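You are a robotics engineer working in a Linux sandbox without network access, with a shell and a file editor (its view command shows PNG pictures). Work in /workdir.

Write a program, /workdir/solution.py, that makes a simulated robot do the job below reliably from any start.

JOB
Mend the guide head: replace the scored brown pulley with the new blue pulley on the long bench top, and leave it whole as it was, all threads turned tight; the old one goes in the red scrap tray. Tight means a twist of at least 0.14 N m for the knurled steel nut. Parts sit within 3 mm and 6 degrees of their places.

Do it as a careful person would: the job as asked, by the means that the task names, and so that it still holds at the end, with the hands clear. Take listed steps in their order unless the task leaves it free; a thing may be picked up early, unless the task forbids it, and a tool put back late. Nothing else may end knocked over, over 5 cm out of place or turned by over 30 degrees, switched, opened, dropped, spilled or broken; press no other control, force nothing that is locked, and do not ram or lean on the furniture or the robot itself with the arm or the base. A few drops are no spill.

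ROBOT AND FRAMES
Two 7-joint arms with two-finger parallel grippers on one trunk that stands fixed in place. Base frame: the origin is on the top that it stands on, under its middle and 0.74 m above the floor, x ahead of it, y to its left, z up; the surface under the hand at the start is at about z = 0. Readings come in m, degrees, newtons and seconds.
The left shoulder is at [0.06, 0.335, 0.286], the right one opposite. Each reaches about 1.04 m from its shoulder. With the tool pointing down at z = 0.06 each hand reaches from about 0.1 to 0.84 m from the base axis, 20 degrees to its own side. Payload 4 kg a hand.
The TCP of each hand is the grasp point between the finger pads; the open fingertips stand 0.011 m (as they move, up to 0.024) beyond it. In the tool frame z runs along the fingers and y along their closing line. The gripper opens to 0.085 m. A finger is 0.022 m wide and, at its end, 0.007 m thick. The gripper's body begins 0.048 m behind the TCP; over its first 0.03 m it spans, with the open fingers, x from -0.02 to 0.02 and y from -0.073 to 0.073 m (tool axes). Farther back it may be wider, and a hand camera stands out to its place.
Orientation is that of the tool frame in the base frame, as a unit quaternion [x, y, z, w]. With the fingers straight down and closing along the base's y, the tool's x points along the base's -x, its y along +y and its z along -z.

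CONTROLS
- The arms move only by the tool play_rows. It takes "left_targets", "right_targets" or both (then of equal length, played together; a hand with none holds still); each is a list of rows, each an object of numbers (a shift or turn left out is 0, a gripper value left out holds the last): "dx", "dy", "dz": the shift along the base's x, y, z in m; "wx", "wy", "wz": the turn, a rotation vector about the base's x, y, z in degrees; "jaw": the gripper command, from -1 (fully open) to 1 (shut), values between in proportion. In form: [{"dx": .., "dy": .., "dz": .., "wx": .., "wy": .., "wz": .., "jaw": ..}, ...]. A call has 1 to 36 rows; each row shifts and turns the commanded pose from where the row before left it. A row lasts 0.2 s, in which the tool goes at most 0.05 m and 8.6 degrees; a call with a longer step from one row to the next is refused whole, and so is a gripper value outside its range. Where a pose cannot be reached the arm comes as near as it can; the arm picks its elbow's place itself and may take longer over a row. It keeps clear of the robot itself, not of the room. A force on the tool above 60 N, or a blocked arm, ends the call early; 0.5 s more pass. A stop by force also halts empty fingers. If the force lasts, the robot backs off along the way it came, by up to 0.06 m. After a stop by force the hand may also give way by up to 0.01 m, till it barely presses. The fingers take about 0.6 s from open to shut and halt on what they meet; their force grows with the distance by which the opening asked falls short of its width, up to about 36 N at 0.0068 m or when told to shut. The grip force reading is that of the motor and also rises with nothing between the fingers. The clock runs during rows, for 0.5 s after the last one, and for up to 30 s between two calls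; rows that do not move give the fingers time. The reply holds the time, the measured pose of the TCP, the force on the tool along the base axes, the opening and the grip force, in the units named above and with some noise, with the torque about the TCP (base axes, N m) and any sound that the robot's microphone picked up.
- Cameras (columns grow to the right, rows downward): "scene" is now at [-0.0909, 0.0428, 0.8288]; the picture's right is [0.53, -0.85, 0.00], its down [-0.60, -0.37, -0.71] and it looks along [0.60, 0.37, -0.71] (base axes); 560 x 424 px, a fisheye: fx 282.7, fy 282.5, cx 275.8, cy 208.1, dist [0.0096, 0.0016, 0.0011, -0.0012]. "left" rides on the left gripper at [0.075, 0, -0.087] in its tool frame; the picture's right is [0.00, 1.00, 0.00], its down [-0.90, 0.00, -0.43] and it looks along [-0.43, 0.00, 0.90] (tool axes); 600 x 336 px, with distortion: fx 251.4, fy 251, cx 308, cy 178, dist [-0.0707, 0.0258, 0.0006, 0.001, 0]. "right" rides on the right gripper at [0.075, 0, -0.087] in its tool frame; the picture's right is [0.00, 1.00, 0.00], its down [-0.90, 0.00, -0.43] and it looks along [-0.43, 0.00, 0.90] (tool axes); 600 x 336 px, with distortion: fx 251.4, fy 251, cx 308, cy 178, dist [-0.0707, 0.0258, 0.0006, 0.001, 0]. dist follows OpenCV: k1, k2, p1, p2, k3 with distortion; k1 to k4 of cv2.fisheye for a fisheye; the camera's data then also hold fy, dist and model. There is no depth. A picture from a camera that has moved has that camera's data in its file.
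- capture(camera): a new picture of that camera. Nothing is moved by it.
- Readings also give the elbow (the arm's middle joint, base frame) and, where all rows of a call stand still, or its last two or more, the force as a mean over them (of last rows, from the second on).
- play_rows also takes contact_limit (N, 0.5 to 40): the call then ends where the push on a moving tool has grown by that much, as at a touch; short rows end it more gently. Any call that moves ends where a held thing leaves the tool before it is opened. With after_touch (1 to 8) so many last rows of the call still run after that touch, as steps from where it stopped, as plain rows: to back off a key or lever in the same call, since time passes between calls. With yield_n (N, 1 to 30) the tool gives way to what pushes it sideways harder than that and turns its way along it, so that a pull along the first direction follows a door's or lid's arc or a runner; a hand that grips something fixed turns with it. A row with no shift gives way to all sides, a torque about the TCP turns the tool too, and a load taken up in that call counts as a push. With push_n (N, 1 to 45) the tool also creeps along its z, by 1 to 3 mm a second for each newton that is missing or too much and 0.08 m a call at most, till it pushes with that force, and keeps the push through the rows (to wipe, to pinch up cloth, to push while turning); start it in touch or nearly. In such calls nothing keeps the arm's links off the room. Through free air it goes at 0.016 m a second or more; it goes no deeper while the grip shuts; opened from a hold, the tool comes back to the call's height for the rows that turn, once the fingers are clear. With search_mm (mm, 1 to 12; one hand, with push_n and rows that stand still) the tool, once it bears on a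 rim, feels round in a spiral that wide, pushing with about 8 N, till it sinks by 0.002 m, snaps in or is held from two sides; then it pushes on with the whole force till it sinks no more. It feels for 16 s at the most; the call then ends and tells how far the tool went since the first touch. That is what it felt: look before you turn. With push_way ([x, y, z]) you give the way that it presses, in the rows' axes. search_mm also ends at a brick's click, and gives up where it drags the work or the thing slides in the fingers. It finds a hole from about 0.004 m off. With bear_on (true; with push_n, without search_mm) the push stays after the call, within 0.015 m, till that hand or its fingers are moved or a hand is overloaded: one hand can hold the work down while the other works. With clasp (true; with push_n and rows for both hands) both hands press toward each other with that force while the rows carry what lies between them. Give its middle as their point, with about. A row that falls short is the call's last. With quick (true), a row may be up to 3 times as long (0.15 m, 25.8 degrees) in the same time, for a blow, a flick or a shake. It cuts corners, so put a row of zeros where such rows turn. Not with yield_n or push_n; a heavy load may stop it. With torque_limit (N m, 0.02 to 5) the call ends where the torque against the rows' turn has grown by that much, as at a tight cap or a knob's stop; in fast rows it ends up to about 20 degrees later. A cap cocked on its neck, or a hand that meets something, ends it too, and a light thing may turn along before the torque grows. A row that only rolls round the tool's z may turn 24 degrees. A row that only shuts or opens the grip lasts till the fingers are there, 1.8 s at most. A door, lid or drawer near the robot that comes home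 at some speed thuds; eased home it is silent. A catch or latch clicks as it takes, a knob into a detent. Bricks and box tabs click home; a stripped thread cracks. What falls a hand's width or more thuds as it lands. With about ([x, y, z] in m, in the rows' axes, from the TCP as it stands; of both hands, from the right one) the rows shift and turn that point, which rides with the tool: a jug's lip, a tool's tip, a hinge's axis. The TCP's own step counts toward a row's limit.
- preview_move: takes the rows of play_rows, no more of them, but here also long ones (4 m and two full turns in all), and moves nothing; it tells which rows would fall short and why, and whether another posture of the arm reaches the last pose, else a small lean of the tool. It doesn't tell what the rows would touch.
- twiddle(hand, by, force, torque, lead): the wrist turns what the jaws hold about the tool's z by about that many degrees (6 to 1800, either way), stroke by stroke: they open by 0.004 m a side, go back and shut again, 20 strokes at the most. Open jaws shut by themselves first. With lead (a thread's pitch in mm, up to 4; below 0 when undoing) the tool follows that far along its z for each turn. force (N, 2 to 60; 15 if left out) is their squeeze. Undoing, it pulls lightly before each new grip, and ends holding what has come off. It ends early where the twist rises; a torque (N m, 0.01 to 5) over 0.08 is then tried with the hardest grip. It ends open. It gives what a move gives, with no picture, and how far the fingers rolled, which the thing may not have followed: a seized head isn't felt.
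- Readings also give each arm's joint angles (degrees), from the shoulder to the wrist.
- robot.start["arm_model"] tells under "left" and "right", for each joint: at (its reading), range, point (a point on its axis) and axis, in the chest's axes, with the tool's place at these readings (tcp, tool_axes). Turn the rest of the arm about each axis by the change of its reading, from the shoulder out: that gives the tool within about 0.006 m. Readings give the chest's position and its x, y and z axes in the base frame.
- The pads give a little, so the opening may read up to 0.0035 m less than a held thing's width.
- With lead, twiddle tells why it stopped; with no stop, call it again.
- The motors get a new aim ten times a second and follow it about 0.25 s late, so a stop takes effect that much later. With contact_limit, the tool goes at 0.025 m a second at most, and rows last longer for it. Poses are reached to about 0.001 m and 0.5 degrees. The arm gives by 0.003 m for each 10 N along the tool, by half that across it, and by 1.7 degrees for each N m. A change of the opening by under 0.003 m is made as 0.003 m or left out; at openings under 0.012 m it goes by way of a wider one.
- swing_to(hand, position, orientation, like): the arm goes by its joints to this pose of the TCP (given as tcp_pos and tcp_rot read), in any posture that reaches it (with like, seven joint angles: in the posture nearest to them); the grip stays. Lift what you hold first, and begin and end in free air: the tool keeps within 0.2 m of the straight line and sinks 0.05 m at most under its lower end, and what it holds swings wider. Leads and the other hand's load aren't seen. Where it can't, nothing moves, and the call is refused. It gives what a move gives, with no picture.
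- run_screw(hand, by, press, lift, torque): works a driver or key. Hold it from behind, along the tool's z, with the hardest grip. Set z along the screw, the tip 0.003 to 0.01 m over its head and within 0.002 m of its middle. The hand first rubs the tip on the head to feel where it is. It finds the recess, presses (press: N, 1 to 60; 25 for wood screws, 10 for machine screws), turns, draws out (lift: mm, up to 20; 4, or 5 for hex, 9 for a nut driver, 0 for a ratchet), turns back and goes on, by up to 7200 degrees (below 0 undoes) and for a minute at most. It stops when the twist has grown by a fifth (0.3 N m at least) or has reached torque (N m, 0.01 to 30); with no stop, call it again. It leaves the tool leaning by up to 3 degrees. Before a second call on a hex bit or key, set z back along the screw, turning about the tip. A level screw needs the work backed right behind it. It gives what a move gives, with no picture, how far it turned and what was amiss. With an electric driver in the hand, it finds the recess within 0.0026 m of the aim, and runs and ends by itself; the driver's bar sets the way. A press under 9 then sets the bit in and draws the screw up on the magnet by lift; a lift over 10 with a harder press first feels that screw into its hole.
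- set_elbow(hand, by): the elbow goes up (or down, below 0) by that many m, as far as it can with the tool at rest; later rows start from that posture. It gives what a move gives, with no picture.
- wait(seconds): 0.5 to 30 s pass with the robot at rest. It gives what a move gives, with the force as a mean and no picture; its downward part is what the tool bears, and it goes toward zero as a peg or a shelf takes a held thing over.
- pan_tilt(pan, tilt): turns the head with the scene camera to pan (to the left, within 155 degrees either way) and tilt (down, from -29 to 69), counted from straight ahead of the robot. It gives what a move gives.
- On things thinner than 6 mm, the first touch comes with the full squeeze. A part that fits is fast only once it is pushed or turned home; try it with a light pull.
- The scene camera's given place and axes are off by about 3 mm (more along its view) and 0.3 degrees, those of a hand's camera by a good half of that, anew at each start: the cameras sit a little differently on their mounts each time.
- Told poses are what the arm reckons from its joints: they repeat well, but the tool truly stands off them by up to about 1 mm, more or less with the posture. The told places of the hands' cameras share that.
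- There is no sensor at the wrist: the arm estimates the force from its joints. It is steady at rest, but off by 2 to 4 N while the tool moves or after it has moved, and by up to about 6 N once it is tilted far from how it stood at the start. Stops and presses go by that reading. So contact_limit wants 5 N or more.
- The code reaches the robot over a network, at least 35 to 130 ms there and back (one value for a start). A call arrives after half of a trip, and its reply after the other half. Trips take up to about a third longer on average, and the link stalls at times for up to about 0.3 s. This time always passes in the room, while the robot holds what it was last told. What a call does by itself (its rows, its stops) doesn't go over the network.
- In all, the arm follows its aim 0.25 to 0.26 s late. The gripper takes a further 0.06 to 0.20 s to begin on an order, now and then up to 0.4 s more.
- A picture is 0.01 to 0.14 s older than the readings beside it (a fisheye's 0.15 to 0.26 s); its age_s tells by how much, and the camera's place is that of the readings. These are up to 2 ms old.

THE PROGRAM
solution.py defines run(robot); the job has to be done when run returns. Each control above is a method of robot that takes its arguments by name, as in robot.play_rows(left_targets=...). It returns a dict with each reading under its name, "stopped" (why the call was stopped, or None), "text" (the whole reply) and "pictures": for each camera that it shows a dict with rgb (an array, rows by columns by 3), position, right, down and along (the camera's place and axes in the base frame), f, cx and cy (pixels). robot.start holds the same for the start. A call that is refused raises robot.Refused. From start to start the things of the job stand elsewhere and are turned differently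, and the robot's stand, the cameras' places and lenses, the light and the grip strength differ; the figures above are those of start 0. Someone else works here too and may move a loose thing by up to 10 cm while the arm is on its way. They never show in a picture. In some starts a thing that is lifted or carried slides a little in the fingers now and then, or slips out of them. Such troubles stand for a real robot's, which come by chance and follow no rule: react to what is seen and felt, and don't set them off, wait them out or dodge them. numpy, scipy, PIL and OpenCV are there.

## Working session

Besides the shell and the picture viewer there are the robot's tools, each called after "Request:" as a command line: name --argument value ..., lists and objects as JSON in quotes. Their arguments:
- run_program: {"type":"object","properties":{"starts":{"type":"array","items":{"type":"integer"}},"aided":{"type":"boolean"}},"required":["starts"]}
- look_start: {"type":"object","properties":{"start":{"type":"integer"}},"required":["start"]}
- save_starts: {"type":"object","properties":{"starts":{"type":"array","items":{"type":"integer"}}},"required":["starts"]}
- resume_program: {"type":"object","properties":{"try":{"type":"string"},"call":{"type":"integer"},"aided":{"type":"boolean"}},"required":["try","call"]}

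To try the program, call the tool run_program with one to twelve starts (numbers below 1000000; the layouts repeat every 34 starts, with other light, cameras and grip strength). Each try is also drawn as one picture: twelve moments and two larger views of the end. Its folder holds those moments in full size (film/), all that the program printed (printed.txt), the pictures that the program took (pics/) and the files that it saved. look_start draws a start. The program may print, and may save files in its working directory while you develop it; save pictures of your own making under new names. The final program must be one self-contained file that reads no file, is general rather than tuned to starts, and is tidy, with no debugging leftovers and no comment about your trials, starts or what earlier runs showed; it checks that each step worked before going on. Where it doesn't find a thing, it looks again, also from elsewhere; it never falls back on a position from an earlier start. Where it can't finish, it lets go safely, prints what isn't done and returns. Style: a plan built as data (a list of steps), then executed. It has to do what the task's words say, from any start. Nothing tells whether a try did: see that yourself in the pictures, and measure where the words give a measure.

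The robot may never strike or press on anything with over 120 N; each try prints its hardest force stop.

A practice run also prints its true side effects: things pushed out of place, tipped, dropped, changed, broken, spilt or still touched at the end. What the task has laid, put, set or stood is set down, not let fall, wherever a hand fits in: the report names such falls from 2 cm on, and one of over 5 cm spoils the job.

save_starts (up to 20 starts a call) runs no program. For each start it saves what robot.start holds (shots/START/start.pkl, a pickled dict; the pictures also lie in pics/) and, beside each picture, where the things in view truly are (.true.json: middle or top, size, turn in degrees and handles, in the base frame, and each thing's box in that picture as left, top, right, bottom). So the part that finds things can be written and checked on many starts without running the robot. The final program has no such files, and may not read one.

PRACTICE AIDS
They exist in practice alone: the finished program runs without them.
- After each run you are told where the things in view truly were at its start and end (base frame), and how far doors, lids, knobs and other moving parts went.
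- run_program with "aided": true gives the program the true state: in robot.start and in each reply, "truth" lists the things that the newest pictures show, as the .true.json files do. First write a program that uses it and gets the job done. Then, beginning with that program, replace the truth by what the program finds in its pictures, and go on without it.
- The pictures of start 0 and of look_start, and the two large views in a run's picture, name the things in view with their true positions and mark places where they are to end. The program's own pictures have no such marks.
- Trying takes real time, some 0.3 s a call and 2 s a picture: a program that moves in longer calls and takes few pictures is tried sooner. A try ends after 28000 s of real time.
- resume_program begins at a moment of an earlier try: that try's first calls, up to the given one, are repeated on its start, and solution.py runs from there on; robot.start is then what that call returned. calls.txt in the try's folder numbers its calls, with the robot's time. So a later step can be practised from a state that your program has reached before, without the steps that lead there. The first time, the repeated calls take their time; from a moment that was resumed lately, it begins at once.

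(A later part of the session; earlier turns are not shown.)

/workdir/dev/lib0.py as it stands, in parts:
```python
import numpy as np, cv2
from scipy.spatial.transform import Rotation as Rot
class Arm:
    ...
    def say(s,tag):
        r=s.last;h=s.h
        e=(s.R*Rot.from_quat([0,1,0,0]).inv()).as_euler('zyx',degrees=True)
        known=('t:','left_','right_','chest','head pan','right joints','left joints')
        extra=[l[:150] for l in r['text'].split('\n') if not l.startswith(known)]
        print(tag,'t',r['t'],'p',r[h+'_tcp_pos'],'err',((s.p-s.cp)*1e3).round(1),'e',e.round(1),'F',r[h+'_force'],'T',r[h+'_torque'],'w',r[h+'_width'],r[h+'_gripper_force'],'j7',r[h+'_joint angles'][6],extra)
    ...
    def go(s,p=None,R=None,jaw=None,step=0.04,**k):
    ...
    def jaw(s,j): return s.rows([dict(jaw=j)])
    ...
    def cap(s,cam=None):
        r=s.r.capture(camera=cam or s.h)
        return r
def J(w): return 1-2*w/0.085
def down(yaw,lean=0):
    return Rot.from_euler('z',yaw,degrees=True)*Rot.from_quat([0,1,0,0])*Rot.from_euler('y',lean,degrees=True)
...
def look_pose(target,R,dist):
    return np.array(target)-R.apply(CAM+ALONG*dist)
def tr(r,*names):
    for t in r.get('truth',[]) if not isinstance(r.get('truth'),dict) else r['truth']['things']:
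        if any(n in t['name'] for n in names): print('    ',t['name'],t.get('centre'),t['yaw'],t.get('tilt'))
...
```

Request:
resume_program --try "006_start0" --call 97 --aided true

```text
start 0: the program ran to its end; ended at 433 s after 17 calls; force stops 0; side effects: head bridge is still touched; picture: runs/007_start0/film.png
truly, at the start (base frame, m): blue pulley middle [0.379, 0.393, 0.039], turned -135.0 degrees; blue pulley middle [0.369, 0.272, 0.009], turned 59.0 degrees; blue pulley middle [0.286, 0.3, 0.039], turned -135.0 degrees; black bridge bar middle [0.332, 0.346, 0.065], turned -135.0 degrees; knurled steel nut middle [0.379, 0.393, 0.078], turned -135.0 degrees; knurled steel nut middle [0.286, 0.3, 0.078], turned -135.0 degrees; yellow axle cap middle [0.332, 0.346, 0.077], turned -135.0 degrees; scored brown pulley middle [0.332, 0.346, 0.039], turned -135.0 degrees; head scrap top [0.544, 0.502, 0.004], turned -135.0 degrees; leaflet middle [0.55, 0.148, 0.133], turned -131.0 degrees; red scrap tray middle [0.544, 0.502, 0.018], turned -135.0 degrees
truly, at the end (base frame, m): blue pulley middle [0.379, 0.393, 0.039], turned -135.0 degrees; brass spacer middle [0.379, 0.393, 0.054], turned -135.0 degrees; blue pulley middle [0.369, 0.272, 0.009], turned 59.0 degrees; brass spacer middle [0.332, 0.346, 0.054], turned -135.0 degrees; blue pulley middle [0.286, 0.3, 0.039], turned -135.0 degrees; brass spacer middle [0.286, 0.3, 0.054], turned -135.0 degrees; black bridge bar middle [0.332, 0.346, 0.097], turned -135.0 degrees; knurled steel nut middle [0.29, 0.488, 0.009], turned -91.0 degrees; knurled steel nut middle [0.255, 0.453, 0.009], turned 70.0 degrees; yellow axle cap middle [0.325, 0.524, 0.008], turned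 -135.0 degrees; scored brown pulley middle [0.332, 0.346, 0.039], turned -135.0 degrees; head scrap top [0.544, 0.502, 0.004], turned -135.0 degrees; red scrap tray middle [0.544, 0.502, 0.018], turned -135.0 degrees; leaflet middle [0.55, 0.148, 0.133], turned -131.0 degrees
, 0.0852] err [ 0.2  0.2 -0.3] e [-1.347e+02  1.000e-01 -0.000e+00] F [0.5, 0.4, -1.0] T [-0.02, 0.03, 0.04] w 0.0241 35.9 j7 -106.8 []
lift t 420.3 p [0.3325, 0.3467, 0.0862] err [ 0.  -0.1 -0.3] e [-1.347e+02  1.000e-01 -0.000e+00] F [0.6, 0.5, -2.0] T [-0.04, 0.04, 0.02] w 0.0241 35.7 j7 -106.6 []
lift t 421.2 p [0.3324, 0.347, 0.0868] err [-0.1  0.2 -0.7] e [-1.348e+02  1.000e-01  1.000e-01] F [0.6, 0.3, -2.3] T [0.0, 0.04, 0.03] w 0.0241 35.8 j7 -106.4 []
lift t 421.9 p [0.3323, 0.347, 0.0885] err [-0.2  0.2 -0. ] e [-1.348e+02  1.000e-01  1.000e-01] F [0.5, 0.3, -2.7] T [0.03, 0.04, 0.0] w 0.0241 35.7 j7 -106.1 []
lift t 422.7 p [0.3323, 0.347, 0.0892] err [-0.2  0.2 -0.3] e [-1.348e+02  1.000e-01  1.000e-01] F [0.6, 0.2, -2.6] T [0.02, 0.07, 0.01] w 0.0241 35.1 j7 -105.9 []
lift t 423.4 p [0.3326, 0.347, 0.0902] err [ 0.1  0.2 -0.3] e [-1.348e+02  1.000e-01  1.000e-01] F [0.4, 0.2, -2.6] T [0.05, 0.05, 0.01] w 0.0241 36.0 j7 -105.7 []
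lift t 424.2 p [0.3324, 0.3468, 0.0911] err [-0.1  0.  -0.4] e [-1.348e+02  1.000e-01  1.000e-01] F [0.6, 0.0, -3.1] T [0.05, 0.09, -0.03] w 0.0241 35.5 j7 -105.6 []
lift t 425.3 p [0.3324, 0.347, 0.0939] err [-0.1  0.2 -0.6] e [-1.347e+02  1.000e-01 -0.000e+00] F [0.6, -0.3, -3.0] T [0.09, 0.06, -0.05] w 0.0241 35.7 j7 -105.0 []
lift t 426.5 p [0.332, 0.3467, 0.0975] err [-0.5 -0.1 -0. ] e [-1.348e+02  1.000e-01 -0.000e+00] F [0.8, -0.4, -3.0] T [0.18, 0.11, -0.1] w 0.0241 35.8 j7 -104.3 []
lift t 427.6 p [0.332, 0.3469, 0.1] err [-0.5  0.1 -0.5] e [-1.348e+02  1.000e-01 -0.000e+00] F [0.8, -0.1, -3.4] T [0.1, 0.09, -0.11] w 0.0241 35.1 j7 -103.7 []
lift t 428.8 p [0.3323, 0.347, 0.1034] err [-0.2  0.2 -0.1] e [-1.347e+02  1.000e-01 -0.000e+00] F [0.5, -0.2, -3.1] T [0.07, 0.05, -0.07] w 0.0241 36.3 j7 -103.0 []
lift t 429.9 p [0.3321, 0.3469, 0.1065] err [-0.4  0.1 -0. ] e [-1.348e+02  1.000e-01  1.000e-01] F [1.3, -0.4, -3.1] T [0.16, 0.13, -0.11] w 0.0241 35.9 j7 -102.5 []
lift t 431.1 p [0.3323, 0.347, 0.1096] err [-0.2  0.2  0.1] e [-1.348e+02  1.000e-01  1.000e-01] F [1.0, -0.2, -2.3] T [0.12, 0.08, -0.13] w 0.0241 35.9 j7 -101.9 []
lift t 432.2 p [0.3324, 0.3469, 0.1124] err [-0.1  0.1 -0.1] e [-1.347e+02  1.000e-01 -0.000e+00] F [1.0, -0.2, -2.7] T [0.14, 0.11, -0.15] w 0.0241 36.1 j7 -101.3 []
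lift t 433.4 p [0.3321, 0.3468, 0.1156] err [-0.4  0.   0.1] e [-1.348e+02  1.000e-01  1.000e-01] F [0.7, 0.1, -2.0] T [0.08, 0.08, -0.11] w 0.0241 35.6 j7 -101.4 []
     black bridge bar [0.332, 0.346, 0.097] -135.0 0
```

```bash
cd /workdir; cut -c1-220 runs/007_start0/printed.txt
```

```text
start t 418.1 p [0.3325, 0.3468, 0.0835] err [0. 0. 0.] e [-1.348e+02  1.000e-01 -0.000e+00] F [0.3, 0.7, -0.4] T [-0.05, 0.07, 0.07] w 0.0241 35.7 j7 -107.1 ['taken']
lift t 418.8 p [0.3324, 0.3468, 0.0843] err [-0.1  0.  -0.2] e [-1.347e+02  1.000e-01 -0.000e+00] F [0.4, 0.5, -1.0] T [0.0, 0.07, 0.03] w 0.0241 36.0 j7 -107.0 []
lift t 419.6 p [0.3327, 0.347, 0.0852] err [ 0.2  0.2 -0.3] e [-1.347e+02  1.000e-01 -0.000e+00] F [0.5, 0.4, -1.0] T [-0.02, 0.03, 0.04] w 0.0241 35.9 j7 -106.8 []
lift t 420.3 p [0.3325, 0.3467, 0.0862] err [ 0.  -0.1 -0.3] e [-1.347e+02  1.000e-01 -0.000e+00] F [0.6, 0.5, -2.0] T [-0.04, 0.04, 0.02] w 0.0241 35.7 j7 -106.6 []
lift t 421.2 p [0.3324, 0.347, 0.0868] err [-0.1  0.2 -0.7] e [-1.348e+02  1.000e-01  1.000e-01] F [0.6, 0.3, -2.3] T [0.0, 0.04, 0.03] w 0.0241 35.8 j7 -106.4 []
lift t 421.9 p [0.3323, 0.347, 0.0885] err [-0.2  0.2 -0. ] e [-1.348e+02  1.000e-01  1.000e-01] F [0.5, 0.3, -2.7] T [0.03, 0.04, 0.0] w 0.0241 35.7 j7 -106.1 []
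lift t 422.7 p [0.3323, 0.347, 0.0892] err [-0.2  0.2 -0.3] e [-1.348e+02  1.000e-01  1.000e-01] F [0.6, 0.2, -2.6] T [0.02, 0.07, 0.01] w 0.0241 35.1 j7 -105.9 []
lift t 423.4 p [0.3326, 0.347, 0.0902] err [ 0.1  0.2 -0.3] e [-1.348e+02  1.000e-01  1.000e-01] F [0.4, 0.2, -2.6] T [0.05, 0.05, 0.01] w 0.0241 36.0 j7 -105.7 []
lift t 424.2 p [0.3324, 0.3468, 0.0911] err [-0.1  0.  -0.4] e [-1.348e+02  1.000e-01  1.000e-01] F [0.6, 0.0, -3.1] T [0.05, 0.09, -0.03] w 0.0241 35.5 j7 -105.6 []
lift t 425.3 p [0.3324, 0.347, 0.0939] err [-0.1  0.2 -0.6] e [-1.347e+02  1.000e-01 -0.000e+00] F [0.6, -0.3, -3.0] T [0.09, 0.06, -0.05] w 0.0241 35.7 j7 -105.0 []
lift t 426.5 p [0.332, 0.3467, 0.0975] err [-0.5 -0.1 -0. ] e [-1.348e+02  1.000e-01 -0.000e+00] F [0.8, -0.4, -3.0] T [0.18, 0.11, -0.1] w 0.0241 35.8 j7 -104.3 []
lift t 427.6 p [0.332, 0.3469, 0.1] err [-0.5  0.1 -0.5] e [-1.348e+02  1.000e-01 -0.000e+00] F [0.8, -0.1, -3.4] T [0.1, 0.09, -0.11] w 0.0241 35.1 j7 -103.7 []
lift t 428.8 p [0.3323, 0.347, 0.1034] err [-0.2  0.2 -0.1] e [-1.347e+02  1.000e-01 -0.000e+00] F [0.5, -0.2, -3.1] T [0.07, 0.05, -0.07] w 0.0241 36.3 j7 -103.0 []
lift t 429.9 p [0.3321, 0.3469, 0.1065] err [-0.4  0.1 -0. ] e [-1.348e+02  1.000e-01  1.000e-01] F [1.3, -0.4, -3.1] T [0.16, 0.13, -0.11] w 0.0241 35.9 j7 -102.5 []
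lift t 431.1 p [0.3323, 0.347, 0.1096] err [-0.2  0.2  0.1] e [-1.348e+02  1.000e-01  1.000e-01] F [1.0, -0.2, -2.3] T [0.12, 0.08, -0.13] w 0.0241 35.9 j7 -101.9 []
lift t 432.2 p [0.3324, 0.3469, 0.1124] err [-0.1  0.1 -0.1] e [-1.347e+02  1.000e-01 -0.000e+00] F [1.0, -0.2, -2.7] T [0.14, 0.11, -0.15] w 0.0241 36.1 j7 -101.3 []
lift t 433.4 p [0.3321, 0.3468, 0.1156] err [-0.4  0.   0.1] e [-1.348e+02  1.000e-01  1.000e-01] F [0.7, 0.1, -2.0] T [0.08, 0.08, -0.11] w 0.0241 35.6 j7 -101.4 []
     black bridge bar [0.332, 0.346, 0.097] -135.0 0
```

```bash
cd /workdir; cat dev/lib0.py > solution.py; cat >> solution.py <<'E'
def run(robot):
    L=Arm(robot,'left'); L.say('start')
    for step in (0.004,0.002,0.001,0.004):
        L.go(C+0.0925*Z,step=step); L.say('lift %g'%step)
        L.go(C+0.11*Z,step=step); L.say('lift')
        tr(L.cap(),'bar')
        if L.last['left_width']<0.02:
            L.jaw(J(0.04)); L.go(C+0.0835*Z); L.jaw(1)
        else:
            L.go(C+0.0835*Z,step=0.002,contact_limit=8); L.say('down');  tr(L.cap(),'bar')
E
```

```text
(no output)
```

Request:
resume_program --try "006_start0" --call 97 --aided true

```text
start 0: the program ran to its end; ended at 448 s after 20 calls; force stops 0; side effects: head bridge is still touched; picture: runs/008_start0/film.png
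truly, at the start (base frame, m): blue pulley middle [0.379, 0.393, 0.039], turned -135.0 degrees; blue pulley middle [0.369, 0.272, 0.009], turned 59.0 degrees; blue pulley middle [0.286, 0.3, 0.039], turned -135.0 degrees; black bridge bar middle [0.332, 0.346, 0.065], turned -135.0 degrees; knurled steel nut middle [0.379, 0.393, 0.078], turned -135.0 degrees; knurled steel nut middle [0.286, 0.3, 0.078], turned -135.0 degrees; yellow axle cap middle [0.332, 0.346, 0.077], turned -135.0 degrees; scored brown pulley middle [0.332, 0.346, 0.039], turned -135.0 degrees; head scrap top [0.544, 0.502, 0.004], turned -135.0 degrees; leaflet middle [0.55, 0.148, 0.133], turned -131.0 degrees; red scrap tray middle [0.544, 0.502, 0.018], turned -135.0 degrees
truly, at the end (base frame, m): blue pulley middle [0.379, 0.393, 0.039], turned -135.0 degrees; blue pulley middle [0.369, 0.272, 0.009], turned 59.0 degrees; blue pulley middle [0.286, 0.3, 0.039], turned -135.0 degrees; black bridge bar middle [0.332, 0.346, 0.065], turned -135.0 degrees; knurled steel nut middle [0.29, 0.488, 0.009], turned -91.0 degrees; knurled steel nut middle [0.255, 0.453, 0.009], turned 70.0 degrees; scored brown pulley middle [0.332, 0.346, 0.039], turned -135.0 degrees; head scrap top [0.544, 0.502, 0.004], turned -135.0 degrees; red scrap tray middle [0.544, 0.502, 0.018], turned -135.0 degrees; leaflet middle [0.55, 0.148, 0.133], turned -131.0 degrees
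 0.07, 0.07] w 0.0241 35.8 j7 -107.1 ['taken']
lift 0.004 t 419.2 p [0.3323, 0.3469, 0.0923] err [-0.   0.4 -0.2] e [-1.348e+02  1.000e-01 -0.000e+00] F [-0.1, 0.3, -3.5] T [-0.04, -0.06, -0.19] w 0.0241 36.2 j7 -105.3 []
lift t 420.8 p [0.3318, 0.3469, 0.1095] err [-0.5  0.4 -0.5] e [-1.348e+02  1.000e-01 -0.000e+00] F [-0.6, 0.5, -3.7] T [-0.11, -0.14, -0.27] w 0.0241 36.1 j7 -101.9 []
     black bridge bar [0.332, 0.347, 0.091] -135.0 0
down t 424.2 p [0.3317, 0.3468, 0.0839] err [-0.6  0.3  0.4] e [-1.348e+02  1.000e-01 -0.000e+00] F [0.2, -0.5, -0.7] T [0.14, 0.09, 0.06] w 0.0241 36.5 j7 -107.0 []
     black bridge bar [0.332, 0.346, 0.065] -135.0 0
lift 0.002 t 425.8 p [0.3319, 0.3467, 0.0927] err [-0.4  0.2  0.2] e [-1.348e+02  1.000e-01 -0.000e+00] F [-0.7, -0.6, -2.6] T [0.12, -0.07, -0.12] w 0.0241 35.8 j7 -105.1 []
lift t 428.1 p [0.3321, 0.3472, 0.1098] err [-0.2  0.7 -0.2] e [-1.348e+02  1.000e-01 -0.000e+00] F [0.1, -0.6, -3.5] T [0.22, 0.0, -0.15] w 0.0241 35.7 j7 -102.1 []
     black bridge bar [0.332, 0.347, 0.091] -135.0 0
down t 431.6 p [0.332, 0.3465, 0.0835] err [-0.3 -0.  -0. ] e [-1.348e+02  0.000e+00  1.000e-01] F [1.1, -0.2, 2.1] T [0.13, 0.06, -0.12] w 0.0241 35.5 j7 -107.3 []
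     black bridge bar [0.332, 0.346, 0.065] -135.0 0
lift 0.001 t 434.2 p [0.3318, 0.3464, 0.0925] err [-0.5 -0.1 -0. ] e [-1.348e+02  1.000e-01 -0.000e+00] F [0.6, 0.1, -2.0] T [-0.08, 0.06, -0.15] w 0.0241 36.1 j7 -105.4 []
lift t 438.3 p [0.3318, 0.3468, 0.1102] err [-0.5  0.3  0.2] e [-1.347e+02  1.000e-01  1.000e-01] F [-0.1, 0.3, -1.6] T [-0.04, 0.06, -0.17] w 0.0241 35.6 j7 -101.8 []
     black bridge bar [0.332, 0.347, 0.091] -135.0 0
down t 441.7 p [0.3322, 0.3464, 0.0835] err [-0.1 -0.1 -0. ] e [-1.348e+02  1.000e-01 -0.000e+00] F [-0.2, -0.4, 1.5] T [-0.02, 0.03, 0.19] w 0.0241 35.7 j7 -107.0 []
     black bridge bar [0.332, 0.346, 0.065] -135.0 0
lift 0.004 t 442.9 p [0.3322, 0.3465, 0.0923] err [-0.1 -0.  -0.2] e [-1.348e+02  1.000e-01 -0.000e+00] F [-0.1, 0.1, -2.5] T [0.0, 0.0, -0.1] w 0.0241 36.0 j7 -105.2 []
lift t 444.5 p [0.332, 0.3471, 0.1101] err [-0.3  0.6  0.1] e [-1.348e+02  1.000e-01 -0.000e+00] F [-0.6, -0.3, -1.9] T [-0.02, -0.13, -0.14] w 0.0241 35.9 j7 -102.2 []
     black bridge bar [0.332, 0.347, 0.091] -135.0 0
down t 447.9 p [0.3319, 0.3465, 0.0835] err [-0.4 -0.  -0. ] e [-1.348e+02  1.000e-01 -0.000e+00] F [-0.8, 0.1, -0.3] T [0.02, -0.08, 0.1] w 0.0241 35.5 j7 -106.9 []
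     black bridge bar [0.332, 0.346, 0.065] -135.0 0
```

```bash
cd /workdir; cut -c1-250 runs/008_start0/printed.txt | head -12
```

```text
start t 418.1 p [0.3326, 0.3468, 0.0837] err [0. 0. 0.] e [-1.348e+02  1.000e-01 -0.000e+00] F [0.3, 0.7, -0.4] T [-0.05, 0.07, 0.07] w 0.0241 35.8 j7 -107.1 ['taken']
lift 0.004 t 419.2 p [0.3323, 0.3469, 0.0923] err [-0.   0.4 -0.2] e [-1.348e+02  1.000e-01 -0.000e+00] F [-0.1, 0.3, -3.5] T [-0.04, -0.06, -0.19] w 0.0241 36.2 j7 -105.3 []
lift t 420.8 p [0.3318, 0.3469, 0.1095] err [-0.5  0.4 -0.5] e [-1.348e+02  1.000e-01 -0.000e+00] F [-0.6, 0.5, -3.7] T [-0.11, -0.14, -0.27] w 0.0241 36.1 j7 -101.9 []
     black bridge bar [0.332, 0.347, 0.091] -135.0 0
down t 424.2 p [0.3317, 0.3468, 0.0839] err [-0.6  0.3  0.4] e [-1.348e+02  1.000e-01 -0.000e+00] F [0.2, -0.5, -0.7] T [0.14, 0.09, 0.06] w 0.0241 36.5 j7 -107.0 []
     black bridge bar [0.332, 0.346, 0.065] -135.0 0
lift 0.002 t 425.8 p [0.3319, 0.3467, 0.0927] err [-0.4  0.2  0.2] e [-1.348e+02  1.000e-01 -0.000e+00] F [-0.7, -0.6, -2.6] T [0.12, -0.07, -0.12] w 0.0241 35.8 j7 -105.1 []
lift t 428.1 p [0.3321, 0.3472, 0.1098] err [-0.2  0.7 -0.2] e [-1.348e+02  1.000e-01 -0.000e+00] F [0.1, -0.6, -3.5] T [0.22, 0.0, -0.15] w 0.0241 35.7 j7 -102.1 []
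     black bridge bar [0.332, 0.347, 0.091] -135.0 0
down t 431.6 p [0.332, 0.3465, 0.0835] err [-0.3 -0.  -0. ] e [-1.348e+02  0.000e+00  1.000e-01] F [1.1, -0.2, 2.1] T [0.13, 0.06, -0.12] w 0.0241 35.5 j7 -107.3 []
     black bridge bar [0.332, 0.346, 0.065] -135.0 0
lift 0.001 t 434.2 p [0.3318, 0.3464, 0.0925] err [-0.5 -0.1 -0. ] e [-1.348e+02  1.000e-01 -0.000e+00] F [0.6, 0.1, -2.0] T [-0.08, 0.06, -0.15] w 0.0241 36.1 j7 -105.4 []
```

```bash
cd /workdir; sed -i 's/^import numpy as np, cv2/import numpy as np, cv2\nnp.set_printoptions(suppress=True)/; s/extra=\[l\[:150\]/extra=[(l[:14] if "changed by as much" in l else l[:200])/' dev/lib0.py; cat dev/lib0.py > solution.py; cat >> solution.py <<'E'
def tol(L,P,zup,zdown,offs,name):
    for o in offs:
        o=np.array(o)*1e-3
        L.go(P+zup*Z,step=0.004); L.go(P+o[0]*U+o[1]*V+zup*Z)
        L.go(P+o[0]*U+o[1]*V+zdown*Z,step=0.002,contact_limit=6); L.say('off %s'%(o*1e3))
    L.go(P+zup*Z,step=0.004); tr(L.cap(),name)
def park(L,P,z,w):
    L.go(L.cp*[1,1,0]+0.135*Z); L.go(P+0.135*Z); L.go(P+(z+0.008)*Z); L.go(P+(z-0.006)*Z,step=0.002,contact_limit=5); L.say('set'); L.jaw(J(w)); L.go(P+0.14*Z); 
def run(robot):
    L=Arm(robot,'left'); L.say('start')
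    tol(L,C,0.111,0.0935,[(0,0.6),(0,1.2),(0,2),(0,-1.2),(0.6,0),(1.2,0),(2,0),(-1.2,0)],'bar')
    park(L,C+0.13*U+0.075*V,0.024,0.04); tr(L.cap(),'bar')
    R=down(-45)
    L.go(C+0.14*Z,R,jaw=J(0.034)); L.cap()
    L.go(C+0.10*Z); L.cap()
    L.go(C+0.074*Z); L.jaw(1); L.say('spacer'); L.cap()
    L.go(C+0.11*Z,step=0.003); L.say('up'); tr(L.cap(),'spacer')
    tol(L,C,0.11,0.094,[(0,0.6),(0,1.2),(0,2),(0,3),(1.2,0),(2,0),(3,0),(-2,0)],'spacer')
    park(L,C+0.075*U+0.17*V,0.026,0.034); tr(L.cap(),'spacer')
    R=down(-135)
    L.go(C+0.14*Z,R,jaw=J(0.066)); L.cap()
    L.go(C+0.053*Z); L.say('pulley'); L.cap(); L.jaw(1); L.say('pulley'); L.cap()
    L.go(C+0.11*Z,step=0.003); L.say('up'); tr(L.cap(),'brown')
    tol(L,C,0.107,0.09,[(0,0.6),(0,1.2),(0,2),(0,3),(1.2,0),(2,0),(3,0),(-2,0)],'brown')
E
```

```text
(no output)
```

Request:
resume_program --try "006_start0" --call 97 --aided true

```text
start 0: the program ran to its end; ended at 562 s after 109 calls; force stops 0; side effects: head worn is still touched; picture: runs/009_start0/film.png
truly, at the start (base frame, m): blue pulley middle [0.379, 0.393, 0.039], turned -135.0 degrees; blue pulley middle [0.369, 0.272, 0.009], turned 59.0 degrees; blue pulley middle [0.286, 0.3, 0.039], turned -135.0 degrees; black bridge bar middle [0.332, 0.346, 0.065], turned -135.0 degrees; knurled steel nut middle [0.379, 0.393, 0.078], turned -135.0 degrees; knurled steel nut middle [0.286, 0.3, 0.078], turned -135.0 degrees; yellow axle cap middle [0.332, 0.346, 0.077], turned -135.0 degrees; scored brown pulley middle [0.332, 0.346, 0.039], turned -135.0 degrees; head scrap top [0.544, 0.502, 0.004], turned -135.0 degrees; leaflet middle [0.55, 0.148, 0.133], turned -131.0 degrees; red scrap tray middle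 [0.544, 0.502, 0.018], turned -135.0 degrees
truly, at the end (base frame, m): blue pulley middle [0.379, 0.393, 0.039], turned -135.0 degrees; brass spacer middle [0.379, 0.393, 0.054], turned -135.0 degrees; blue pulley middle [0.369, 0.272, 0.009], turned 59.0 degrees; brass spacer middle [0.266, 0.52, 0.006], turned -136.0 degrees; blue pulley middle [0.286, 0.3, 0.039], turned -135.0 degrees; brass spacer middle [0.286, 0.3, 0.054], turned -135.0 degrees; black bridge bar middle [0.372, 0.493, 0.005], turned -135.0 degrees; knurled steel nut middle [0.29, 0.488, 0.009], turned -91.0 degrees; knurled steel nut middle [0.255, 0.453, 0.009], turned 70.0 degrees; yellow axle cap middle [0.325, 0.524, 0.008], turned -135.0 degrees; scored brown pulley middle [0.332, 0.346, 0.094], turned -135.0 degrees; head scrap top [0.544, 0.502, 0.004], turned -135.0 degrees; red scrap tray middle [0.544, 0.502, 0.018], turned -135.0 degrees; leaflet middle [0.55, 0.148, 0.133], turned -131.0 degrees
-151.6 ['stopped in row']
off [-2.  0.] t 507.3 p [0.3301, 0.3452, 0.1018] err [0. 0. 0.] e [-45.3  -0.    0.1] F [0.2, -0.5, 1.8] T [0.1, 0.11, 0.0] w 0.018 35.3 j7 -152.0 ['stopped in row']
     brass spacer [0.379, 0.393, 0.054] -135.0 0
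     brass spacer [0.332, 0.347, 0.091] -136.0 0
     brass spacer [0.286, 0.3, 0.054] -135.0 0
set t 515.8 p [0.2659, 0.5196, 0.0242] err [0. 0. 0.] e [-45.3  -0.    0.1] F [-0.2, -0.5, 0.6] T [0.11, -0.08, 0.08] w 0.018 35.8 j7 -115.9 ['stopped in row']
     brass spacer [0.379, 0.393, 0.054] -135.0 0
     brass spacer [0.266, 0.52, 0.006] -136.0 0
pulley t 522.3 p [0.3322, 0.3466, 0.0526] err [-0.1  0.1 -0.4] e [-134.7   -0.3    0.2] F [0.4, 0.0, -0.5] T [-0.04, 0.11, 0.0] w 0.0655 0.1 j7 -87.5 []
pulley t 524.0 p [0.3321, 0.3466, 0.0528] err [-0.2  0.1 -0.2] e [-134.8   -0.2    0.2] F [0.3, 0.0, -0.3] T [-0.02, 0.1, 0.0] w 0.0499 35.9 j7 -87.5 []
up t 528.8 p [0.332, 0.347, 0.1099] err [-0.3  0.5 -0.1] e [-134.8    0.1    0.1] F [0.1, -0.4, -2.5] T [-0.02, -0.14, -0.09] w 0.0499 35.6 j7 -72.7 []
     scored brown pulley [0.332, 0.347, 0.096] -135.0 0
off [0.  0.6] t 532.7 p [0.3321, 0.3469, 0.0902] err [0.2 0.  0.2] e [-135.     0.1    0.1] F [0.4, -0.6, 0.0] T [0.15, 0.09, 0.13] w 0.0499 35.5 j7 -76.7 []
off [0.  1.2] t 537.4 p [0.3319, 0.3471, 0.09] err [ 0.4 -0.2  0. ] e [-135.    -0.1   -0.2] F [1.5, -2.2, 0.2] T [-0.19, 0.0, 0.1] w 0.0499 36.0 j7 -76.1 []
off [0. 2.] t 541.6 p [0.3314, 0.3476, 0.0985] err [0. 0. 0.] e [-135.    -0.1   -0.2] F [1.4, -2.7, -1.5] T [0.1, 0.03, -0.05] w 0.0499 35.5 j7 -74.9 ['stopped in row']
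off [0. 3.] t 545.3 p [0.3299, 0.3488, 0.1002] err [0. 0. 0.] e [-134.8    0.1   -0.1] F [-0.8, -0.3, 0.2] T [0.03, -0.05, 0.07] w 0.0499 35.9 j7 -74.0 ['stopped in row']
off [1.2 0. ] t 549.4 p [0.3328, 0.347, 0.0902] err [-0.4 -0.3  0.2] e [-135.     0.1   -0.1] F [-2.2, -1.9, -0.7] T [0.03, -0.09, 0.08] w 0.0499 35.4 j7 -76.2 []
off [2. 0.] t 553.5 p [0.334, 0.3478, 0.1001] err [0. 0. 0.] e [-135.     0.1   -0.1] F [-1.3, -0.8, 0.5] T [0.06, -0.22, 0.02] w 0.0499 35.3 j7 -73.6 ['stopped in row']
off [3. 0.] t 557.0 p [0.3346, 0.3489, 0.1001] err [0. 0. 0.] e [-135.     0.1   -0.1] F [-0.2, -0.4, 0.9] T [-0.04, -0.14, -0.04] w 0.0499 35.6 j7 -73.1 ['stopped in row']
off [-2.  0.] t 560.7 p [0.3311, 0.346, 0.0984] err [0. 0. 0.] e [-134.8   -0.4    0.2] F [1.9, 0.7, -1.2] T [-0.04, -0.12, -0.25] w 0.0499 35.3 j7 -74.3 ['stopped in row']
     scored brown pulley [0.332, 0.346, 0.094] -135.0 0
```

```bash
cd /workdir; cut -c1-250 runs/009_start0/printed.txt | head -34
```

```text
start t 418.1 p [0.3326, 0.3468, 0.0837] err [0. 0. 0.] e [-134.8    0.1   -0. ] F [0.3, 0.7, -0.4] T [-0.05, 0.07, 0.07] w 0.0241 35.8 j7 -107.1 ['taken']
off [0.  0.6] t 423.1 p [0.3318, 0.3469, 0.0931] err [-0.1 -0.  -0.4] e [-134.8    0.1   -0. ] F [-0.1, -0.1, -0.2] T [0.05, -0.03, 0.05] w 0.0241 35.8 j7 -105.1 []
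off [0.  1.2] t 427.8 p [0.3319, 0.3471, 0.0937] err [ 0.4 -0.2  0.2] e [-134.8    0.1   -0.1] F [3.4, -2.1, -1.2] T [0.15, 0.12, -0.02] w 0.0241 35.2 j7 -105.1 []
off [0. 2.] t 432.1 p [0.3308, 0.3477, 0.1009] err [0. 0. 0.] e [-134.8    0.1   -0. ] F [0.0, -0.2, 0.4] T [0.02, 0.02, -0.17] w 0.0241 35.8 j7 -103.6 ['stopped in row']
off [ 0.  -1.2] t 436.3 p [0.3327, 0.3461, 0.0937] err [-0.5  0.5  0.2] e [-134.8    0.1   -0. ] F [-0.3, 1.0, -0.1] T [0.01, 0.02, 0.06] w 0.0241 35.6 j7 -104.7 []
off [0.6 0. ] t 441.0 p [0.3328, 0.3467, 0.0936] err [-0.  -0.2  0.1] e [-134.8    0.1   -0. ] F [0.0, 0.6, 0.3] T [-0.01, -0.02, 0.1] w 0.0241 35.9 j7 -104.6 []
off [1.2 0. ] t 445.6 p [0.3328, 0.3475, 0.0937] err [-0.4  0.2  0.2] e [-134.8    0.1   -0. ] F [-1.6, 0.3, 0.5] T [-0.14, -0.24, 0.04] w 0.0241 36.2 j7 -104.5 []
off [2. 0.] t 449.9 p [0.3333, 0.348, 0.1006] err [0. 0. 0.] e [-134.8    0.2   -0.1] F [-1.1, -1.0, 0.3] T [0.01, -0.03, -0.01] w 0.0241 35.4 j7 -103.0 ['stopped in row']
off [-1.2  0. ] t 454.1 p [0.3323, 0.3458, 0.0943] err [0.8 0.2 0.8] e [-134.7    0.     0.1] F [2.3, 2.6, 0.4] T [0.05, 0.08, 0.21] w 0.0241 35.8 j7 -104.4 []
     black bridge bar [0.332, 0.346, 0.092] -135.0 0
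set t 462.5 p [0.3721, 0.4927, 0.0242] err [0. 0. 0.] e [-134.8    0.1    0.1] F [-0.8, 0.6, 1.6] T [-0.16, -0.13, 0.18] w 0.0241 35.7 j7 -85.7 ['stopped in row']
     black bridge bar [0.372, 0.493, 0.005] -135.0 0
spacer t 471.5 p [0.3319, 0.3457, 0.0728] err [-0.4 -0.8 -1.2] e [-45.2  -0.2   0.2] F [1.6, 3.0, 0.0] T [-0.16, 0.11, -0.1] w 0.018 36.3 j7 -165.6 []
up t 474.7 p [0.3315, 0.3456, 0.1091] err [-0.8 -0.9 -0.9] e [-45.3  -0.    0.1] F [0.4, 0.6, -1.5] T [-0.09, -0.06, -0.23] w 0.018 35.3 j7 -152.4 []
     brass spacer [0.379, 0.393, 0.054] -135.0 0
     brass spacer [0.331, 0.346, 0.09] -136.0 0
     brass spacer [0.286, 0.3, 0.054] -135.0 0
off [0.  0.6] t 478.6 p [0.3321, 0.3461, 0.0934] err [ 0.2 -0.8 -0.6] e [-45.2  -0.2   0.3] F [2.8, 1.6, 0.5] T [-0.06, -0.02, 0.08] w 0.018 35.9 j7 -155.3 []
off [0.  1.2] t 483.3 p [0.3318, 0.3462, 0.0934] err [ 0.3 -1.1 -0.6] e [-45.3  -0.3   0.1] F [3.1, -0.2, 1.0] T [-0.03, -0.19, 0.02] w 0.018 35.5 j7 -154.3 []
off [0. 2.] t 487.9 p [0.332, 0.3464, 0.0935] err [ 1.1 -1.5 -0.5] e [-45.3  -0.3   0.1] F [2.1, 0.0, 1.8] T [-0.06, -0.18, 0.08] w 0.018 35.6 j7 -155.2 []
off [0. 3.] t 492.0 p [0.3288, 0.3475, 0.102] err [0. 0. 0.] e [-45.3  -0.    0.1] F [0.0, 0.0, 0.5] T [0.02, 0.01, 0.08] w 0.018 35.3 j7 -152.7 ['stopped in row']
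off [1.2 0. ] t 495.9 p [0.3337, 0.3469, 0.1012] err [0. 0. 0.] e [-45.3  -0.    0.1] F [-0.9, 0.8, -0.9] T [-0.1, -0.13, -0.08] w 0.018 36.3 j7 -152.8 ['stopped in row']
off [2. 0.] t 499.7 p [0.3338, 0.3486, 0.1019] err [0. 0. 0.] e [-45.3  -0.    0.1] F [0.2, 0.2, 1.1] T [0.15, 0.12, 0.19] w 0.018 35.4 j7 -152.0 ['stopped in row']
off [3. 0.] t 503.5 p [0.3351, 0.3487, 0.1018] err [0. 0. 0.] e [-45.3  -0.    0.1] F [0.2, -0.2, 0.6] T [0.16, -0.04, 0.03] w 0.018 35.4 j7 -151.6 ['stopped in row']
off [-2.  0.] t 507.3 p [0.3301, 0.3452, 0.1018] err [0. 0. 0.] e [-45.3  -0.    0.1] F [0.2, -0.5, 1.8] T [0.1, 0.11, 0.0] w 0.018 35.3 j7 -152.0 ['stopped in row']
     brass spacer [0.379, 0.393, 0.054] -135.0 0
     brass spacer [0.332, 0.347, 0.091] -136.0 0
     brass spacer [0.286, 0.3, 0.054] -135.0 0
set t 515.8 p [0.2659, 0.5196, 0.0242] err [0. 0. 0.] e [-45.3  -0.    0.1] F [-0.2, -0.5, 0.6] T [0.11, -0.08, 0.08] w 0.018 35.8 j7 -115.9 ['stopped in row']
     brass spacer [0.379, 0.393, 0.054] -135.0 0
     brass spacer [0.266, 0.52, 0.006] -136.0 0
pulley t 522.3 p [0.3322, 0.3466, 0.0526] err [-0.1  0.1 -0.4] e [-134.7   -0.3    0.2] F [0.4, 0.0, -0.5] T [-0.04, 0.11, 0.0] w 0.0655 0.1 j7 -87.5 []
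pulley t 524.0 p [0.3321, 0.3466, 0.0528] err [-0.2  0.1 -0.2] e [-134.8   -0.2    0.2] F [0.3, 0.0, -0.3] T [-0.02, 0.1, 0.0] w 0.0499 35.9 j7 -87.5 []
up t 528.8 p [0.332, 0.347, 0.1099] err [-0.3  0.5 -0.1] e [-134.8    0.1    0.1] F [0.1, -0.4, -2.5] T [-0.02, -0.14, -0.09] w 0.0499 35.6 j7 -72.7 []
```

```bash
cd /workdir; tail -2 runs/009_start0/calls.txt; cat dev/lib0.py > solution.py; cat >> solution.py <<'E'
def park(L,P,z,w,R=None):
    L.go(L.cp*[1,1,0]+0.135*Z); L.go(P+0.135*Z,R); L.go(P+(z+0.008)*Z); L.go(P+(z-0.006)*Z,step=0.002,contact_limit=5); L.say('set'); L.jaw(J(w)); L.go(P+0.14*Z)
def pick(L,P,z,w,R):
    L.go(L.cp*[1,1,0]+0.135*Z); L.go(P+0.135*Z,R,jaw=J(w)); L.cap(); L.go(P+(z+0.02)*Z); L.go(P+z*Z,step=0.005,contact_limit=8); L.jaw(1); L.say('pick'); L.go(P+0.135*Z)
def seat(L,P,z0,z1,w,R):
    L.go(P+0.135*Z,R); L.go(P+z0*Z); L.cap(); L.go(P+z1*Z,step=0.003,contact_limit=8); L.say('seat')
    if w: L.jaw(J(w)); L.go(P+0.135*Z)
def run(robot):
    L=Arm(robot,'left'); L.say('start')
    park(L,np.array([0.544,0.502,0]),0.027,0.062,down(-45)); tr(L.cap(),'brown')
    pick(L,np.array([0.369,0.272,0]),0.024,0.066,down(-135))
    seat(L,C,0.11,0.05,0.066,down(-135)); tr(L.cap(),'blue')
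    pick(L,np.array([0.266,0.52,0]),0.0255,0.034,down(-135))
    seat(L,C,0.11,0.069,0.034,down(-135)); tr(L.cap(),'spacer')
    pick(L,np.array([0.372,0.4927,0]),0.0255,0.04,down(-135))
    seat(L,C,0.12,0.08,0.04,down(-135)); tr(L.cap(),'bar')
    pick(L,np.array([0.29,0.488,0]),0.029,0.04,down(-45))
    N=C+0.066*U
    seat(L,N,0.125,0.10,0,down(-45)); tr(L.cap(),'nut')
    A=140;n=6
    for i in range(18):
        rows=[]
        if i:
            rows+=[dict(jaw=J(0.036))]+[dict(wz=A/n)]*n+[dict()]+[dict(jaw=1)]
            L.rows(rows)
        L.rows([dict(dz=-0.001 if i==0 else 0)]+[dict(wz=-A/n,dz=-0.00125*A/360/n)]*n+[dict()]*2,torque_limit=0.3); L.say('stroke%d'%i)
        if i<2 or i>13: tr(L.cap(),'nut')
        if L.last['stopped'] and i>10: break
E
```

```text
205 561.8 s play_rows
206 561.9 s capture
```

Request:
resume_program --try "009_start0" --call 206 --aided true

```text
start 0: the program ran to its end; ended at 738 s after 96 calls; force stops 0; side effects: head nut0 is still touched; picture: runs/010_start0/film.png
truly, at the start (base frame, m): blue pulley middle [0.379, 0.393, 0.039], turned -135.0 degrees; blue pulley middle [0.369, 0.272, 0.009], turned 59.0 degrees; blue pulley middle [0.286, 0.3, 0.039], turned -135.0 degrees; black bridge bar middle [0.332, 0.346, 0.065], turned -135.0 degrees; knurled steel nut middle [0.379, 0.393, 0.078], turned -135.0 degrees; knurled steel nut middle [0.286, 0.3, 0.078], turned -135.0 degrees; yellow axle cap middle [0.332, 0.346, 0.077], turned -135.0 degrees; scored brown pulley middle [0.332, 0.346, 0.039], turned -135.0 degrees; head scrap top [0.544, 0.502, 0.004], turned -135.0 degrees; leaflet middle [0.55, 0.148, 0.133], turned -131.0 degrees; red scrap tray middle [0.544, 0.502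, 0.018], turned -135.0 degrees
truly, at the end (base frame, m): blue pulley middle [0.379, 0.393, 0.039], turned -135.0 degrees; blue pulley middle [0.332, 0.346, 0.039], turned 59.0 degrees; brass spacer middle [0.266, 0.52, 0.006], turned -136.0 degrees; blue pulley middle [0.286, 0.3, 0.039], turned -135.0 degrees; black bridge bar middle [0.332, 0.346, 0.065], turned -135.0 degrees; knurled steel nut middle [0.379, 0.393, 0.078], turned -88.0 degrees; knurled steel nut middle [0.255, 0.453, 0.009], turned 70.0 degrees; yellow axle cap middle [0.325, 0.524, 0.008], turned -135.0 degrees; scored brown pulley middle [0.544, 0.502, 0.013], turned -46.0 degrees; head scrap top [0.544, 0.502, 0.004], turned -135.0 degrees; red scrap tray middle [0.544, 0.502, 0.018], turned -135.0 degrees; leaflet middle [0.55, 0.148, 0.133], turned -131.0 degrees
255, 0.453, 0.009] 70.0 0
stroke2 t 650.8 p [0.3783, 0.3934, 0.1038] err [-0.4  0.   0.4] e [175.   -0.1   0.1] F [-4.0, 0.4, 0.0] T [0.28, -0.09, -0.02] w 0.0249 36.0 j7 -45.1 []
stroke3 t 658.6 p [0.3783, 0.3935, 0.1031] err [-0.4  0.1  0.2] e [175.   -0.1   0.3] F [-2.8, 0.9, 0.0] T [0.15, 0.2, 0.0] w 0.0244 35.4 j7 -45.4 []
stroke4 t 664.8 p [0.3777, 0.3935, 0.1027] err [-1.   0.1  0.3] e [175.1   0.1   0.2] F [-2.5, -1.0, 2.8] T [0.51, -0.18, -0.01] w 0.0249 35.2 j7 -45.2 []
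stroke5 t 671.6 p [0.3789, 0.3933, 0.1023] err [ 0.2 -0.1  0.4] e [175.2  -0.1   0.2] F [-1.6, 1.0, 1.7] T [0.4, 0.02, -0.08] w 0.0249 35.8 j7 -45.7 []
stroke6 t 678.2 p [0.3784, 0.3935, 0.1016] err [-0.3  0.1  0.2] e [175.   -0.    0.2] F [-4.0, -0.2, -0.4] T [0.07, -0.11, -0.05] w 0.0241 35.5 j7 -45.5 []
stroke7 t 685.0 p [0.3786, 0.3931, 0.1011] err [-0.1 -0.3  0.2] e [175.3  -0.2   0.2] F [-1.8, 0.5, 1.8] T [0.24, 0.09, -0.05] w 0.0249 36.1 j7 -45.8 []
stroke8 t 691.5 p [0.3784, 0.3935, 0.1002] err [-0.3  0.1 -0.2] e [175.    0.1   0.1] F [-4.2, -2.7, -0.1] T [0.21, 0.05, 0.03] w 0.0249 36.0 j7 -45.3 []
stroke9 t 698.3 p [0.3785, 0.3933, 0.1005] err [-0.2 -0.1  0.6] e [175.3  -0.    0.1] F [-1.6, -0.6, 2.2] T [0.43, 0.07, -0.06] w 0.0244 35.9 j7 -45.5 []
stroke10 t 704.7 p [0.378, 0.3934, 0.0998] err [-0.7  0.   0.4] e [175.1   0.1   0.1] F [-3.3, -1.2, 1.0] T [0.35, -0.05, -0.06] w 0.0249 35.7 j7 -45.2 []
stroke11 t 711.8 p [0.3784, 0.3933, 0.0989] err [-0.3 -0.1  0. ] e [174.7   0.1   0. ] F [-5.4, -4.1, -1.2] T [0.14, 0.05, -0.26] w 0.0249 36.5 j7 -44.9 []
stroke12 t 718.6 p [0.3781, 0.3934, 0.0988] err [-0.6  0.   0.4] e [174.8  -0.    0.2] F [-3.8, -2.4, 0.0] T [0.18, 0.02, 0.03] w 0.0244 35.9 j7 -45.3 []
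stroke13 t 725.3 p [0.3778, 0.3937, 0.0982] err [-0.9  0.3  0.3] e [175.   -0.1   0.2] F [-4.8, -0.3, -0.5] T [0.0, 0.11, -0.04] w 0.0249 36.0 j7 -45.5 []
stroke14 t 732.2 p [0.3786, 0.3934, 0.0977] err [-0.1  0.   0.3] e [174.8  -0.2   0.2] F [-3.9, 0.1, 0.1] T [0.32, -0.04, -0.1] w 0.0249 35.2 j7 -45.6 []
     knurled steel nut [0.379, 0.393, 0.079] -34.0 0
     knurled steel nut [0.255, 0.453, 0.009] 70.0 0
stroke15 t 737.9 p [0.3788, 0.3921, 0.0972] err [0. 0. 0.] e [-103.2   -0.     0.2] F [0.7, 0.0, -0.8] T [0.16, 0.07, -0.37] w 0.0241 35.8 j7 -82.2 ['stopped in row 4 (left hand): the torque grew by the amount asked; the commanded pose is now the measured one']
     knurled steel nut [0.379, 0.393, 0.078] -88.0 0
     knurled steel nut [0.255, 0.453, 0.009] 70.0 0
```

```bash
cd /workdir; cut -c1-270 runs/010_start0/printed.txt | head -52
```

```text
start t 561.9 p [0.3315, 0.3458, 0.1073] err [0. 0. 0.] e [-134.8   -0.4    0. ] F [-0.1, -0.8, -2.2] T [0.04, 0.04, -0.31] w 0.0499 35.5 j7 -72.2 ['taken']
set t 568.7 p [0.5442, 0.5017, 0.0269] err [0. 0. 0.] e [-45.3  -0.3  -0.2] F [-0.1, -1.0, 0.5] T [0.37, 0.04, 0.13] w 0.0499 35.7 j7 -127.0 ['stopped in row']
     scored brown pulley [0.544, 0.502, 0.013] -46.0 0
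pick t 579.9 p [0.3688, 0.2718, 0.0239] err [-0.2 -0.2 -0.1] e [-134.6    0.3    0.4] F [-0.2, -0.9, -0.3] T [0.28, -0.05, 0.13] w 0.0484 35.9 j7 -100.3 []
seat t 587.9 p [0.3321, 0.3466, 0.0539] err [0. 0. 0.] e [-134.6    0.2    0.3] F [0.9, -0.2, 1.3] T [0.1, 0.18, 0.06] w 0.0484 35.9 j7 -84.0 ['stopped in row']
     blue pulley [0.379, 0.393, 0.039] -135.0 0
     blue pulley [0.332, 0.346, 0.039] 59.0 0
     blue pulley [0.286, 0.3, 0.039] -135.0 0
pick t 597.5 p [0.2658, 0.5211, 0.0357] err [0.  0.3 1.5] e [-135.1    0.    -0. ] F [0.7, 0.6, 4.5] T [0.04, 0.09, -0.16] w 0.0 26.3 j7 -45.4 []
seat t 602.4 p [0.3325, 0.3469, 0.1012] err [0. 0. 0.] e [-135.1    0.1   -0. ] F [0.1, 0.6, 0.3] T [0.06, -0.1, -0.02] w 0.0 29.1 j7 -69.8 ['stopped in row']
     brass spacer [0.379, 0.393, 0.054] -135.0 0
     brass spacer [0.266, 0.52, 0.006] -136.0 0
     brass spacer [0.286, 0.3, 0.054] -135.0 0
pick t 612.6 p [0.3718, 0.4916, 0.0256] err [-0.2 -1.1  0.1] e [-135.1    0.1   -0. ] F [-0.2, -0.5, 0.7] T [0.14, -0.07, -0.08] w 0.0241 35.9 j7 -54.2 []
seat t 619.6 p [0.332, 0.3458, 0.0855] err [0. 0. 0.] e [-135.1    0.    -0. ] F [0.4, 0.7, 1.2] T [-0.03, 0.07, 0.0] w 0.0241 35.4 j7 -72.9 ['stopped in row']
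     black bridge bar [0.332, 0.346, 0.065] -135.0 0
pick t 629.0 p [0.29, 0.4873, 0.0287] err [ 0.  -0.7 -0.3] e [-44.9   0.   -0.1] F [0.1, -0.3, 0.9] T [0.15, 0.05, 0.05] w 0.0241 36.3 j7 -117.8 []
seat t 634.8 p [0.3787, 0.3934, 0.1059] err [0. 0. 0.] e [-44.9   0.   -0. ] F [0.2, 0.7, 1.5] T [-0.04, 0.1, 0.08] w 0.0241 35.4 j7 -137.5 ['stopped in row']
     knurled steel nut [0.379, 0.393, 0.086] -91.0 0
     knurled steel nut [0.255, 0.453, 0.009] 70.0 0
stroke0 t 637.8 p [0.3787, 0.3934, 0.1054] err [0. 0. 1.] e [175.4   0.1   0.2] F [-1.9, 1.5, 3.7] T [0.24, -0.12, 0.1] w 0.0241 35.9 j7 -45.3 []
     knurled steel nut [0.379, 0.393, 0.085] 130.0 0
     knurled steel nut [0.255, 0.453, 0.009] 70.0 0
stroke1 t 644.4 p [0.3785, 0.3932, 0.1045] err [-0.2 -0.2  0.6] e [175.1  -0.1   0.2] F [-2.8, 0.8, 0.8] T [0.35, 0.11, -0.06] w 0.0249 35.8 j7 -45.4 []
     knurled steel nut [0.379, 0.393, 0.085] -11.0 0
     knurled steel nut [0.255, 0.453, 0.009] 70.0 0
stroke2 t 650.8 p [0.3783, 0.3934, 0.1038] err [-0.4  0.   0.4] e [175.   -0.1   0.1] F [-4.0, 0.4, 0.0] T [0.28, -0.09, -0.02] w 0.0249 36.0 j7 -45.1 []
stroke3 t 658.6 p [0.3783, 0.3935, 0.1031] err [-0.4  0.1  0.2] e [175.   -0.1   0.3] F [-2.8, 0.9, 0.0] T [0.15, 0.2, 0.0] w 0.0244 35.4 j7 -45.4 []
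stroke4 t 664.8 p [0.3777, 0.3935, 0.1027] err [-1.   0.1  0.3] e [175.1   0.1   0.2] F [-2.5, -1.0, 2.8] T [0.51, -0.18, -0.01] w 0.0249 35.2 j7 -45.2 []
stroke5 t 671.6 p [0.3789, 0.3933, 0.1023] err [ 0.2 -0.1  0.4] e [175.2  -0.1   0.2] F [-1.6, 1.0, 1.7] T [0.4, 0.02, -0.08] w 0.0249 35.8 j7 -45.7 []
stroke6 t 678.2 p [0.3784, 0.3935, 0.1016] err [-0.3  0.1  0.2] e [175.   -0.    0.2] F [-4.0, -0.2, -0.4] T [0.07, -0.11, -0.05] w 0.0241 35.5 j7 -45.5 []
stroke7 t 685.0 p [0.3786, 0.3931, 0.1011] err [-0.1 -0.3  0.2] e [175.3  -0.2   0.2] F [-1.8, 0.5, 1.8] T [0.24, 0.09, -0.05] w 0.0249 36.1 j7 -45.8 []
stroke8 t 691.5 p [0.3784, 0.3935, 0.1002] err [-0.3  0.1 -0.2] e [175.    0.1   0.1] F [-4.2, -2.7, -0.1] T [0.21, 0.05, 0.03] w 0.0249 36.0 j7 -45.3 []
stroke9 t 698.3 p [0.3785, 0.3933, 0.1005] err [-0.2 -0.1  0.6] e [175.3  -0.    0.1] F [-1.6, -0.6, 2.2] T [0.43, 0.07, -0.06] w 0.0244 35.9 j7 -45.5 []
stroke10 t 704.7 p [0.378, 0.3934, 0.0998] err [-0.7  0.   0.4] e [175.1   0.1   0.1] F [-3.3, -1.2, 1.0] T [0.35, -0.05, -0.06] w 0.0249 35.7 j7 -45.2 []
stroke11 t 711.8 p [0.3784, 0.3933, 0.0989] err [-0.3 -0.1  0. ] e [174.7   0.1   0. ] F [-5.4, -4.1, -1.2] T [0.14, 0.05, -0.26] w 0.0249 36.5 j7 -44.9 []
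stroke12 t 718.6 p [0.3781, 0.3934, 0.0988] err [-0.6  0.   0.4] e [174.8  -0.    0.2] F [-3.8, -2.4, 0.0] T [0.18, 0.02, 0.03] w 0.0244 35.9 j7 -45.3 []
stroke13 t 725.3 p [0.3778, 0.3937, 0.0982] err [-0.9  0.3  0.3] e [175.   -0.1   0.2] F [-4.8, -0.3, -0.5] T [0.0, 0.11, -0.04] w 0.0249 36.0 j7 -45.5 []
stroke14 t 732.2 p [0.3786, 0.3934, 0.0977] err [-0.1  0.   0.3] e [174.8  -0.2   0.2] F [-3.9, 0.1, 0.1] T [0.32, -0.04, -0.1] w 0.0249 35.2 j7 -45.6 []
     knurled steel nut [0.379, 0.393, 0.079] -34.0 0
     knurled steel nut [0.255, 0.453, 0.009] 70.0 0
stroke15 t 737.9 p [0.3788, 0.3921, 0.0972] err [0. 0. 0.] e [-103.2   -0.     0.2] F [0.7, 0.0, -0.8] T [0.16, 0.07, -0.37] w 0.0241 35.8 j7 -82.2 ['stopped in row 4 (left hand): the torque grew by the amount asked; the commanded pose is now the measured one']
     knurled steel nut [0.379, 0.393, 0.078] -88.0 0
     knurled steel nut [0.255, 0.453, 0.009] 70.0 0
```

```bash
cd /workdir; cat dev/lib0.py > solution.py; cat >> solution.py <<'E'
def run(robot):
    L=Arm(robot,'left'); Rr=Arm(robot,'right')
    P=np.array([0.45,0.33,0.45])
    L.go(P,down(-90))
    R=down(90,-64.6)
    Rr.go([0.40,0.0,0.5]); Rr.go(None,down(90)); Rr.go(look_pose(P+[0,0,0.14],R,0.30)-[0,0,0.09],R); Rr.say('r'); 
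    for j in (-1,J(0.034),J(0.064)):
        L.jaw(j); L.say('l'); Rr.cap()
    L.go(P,down(-180)); L.say('l'); Rr.cap()
    L.go(P,down(-270)); L.say('l'); Rr.cap()
    L.go(P,down(-315)); L.say('l'); Rr.cap()
E
```

```text
(no output)
```

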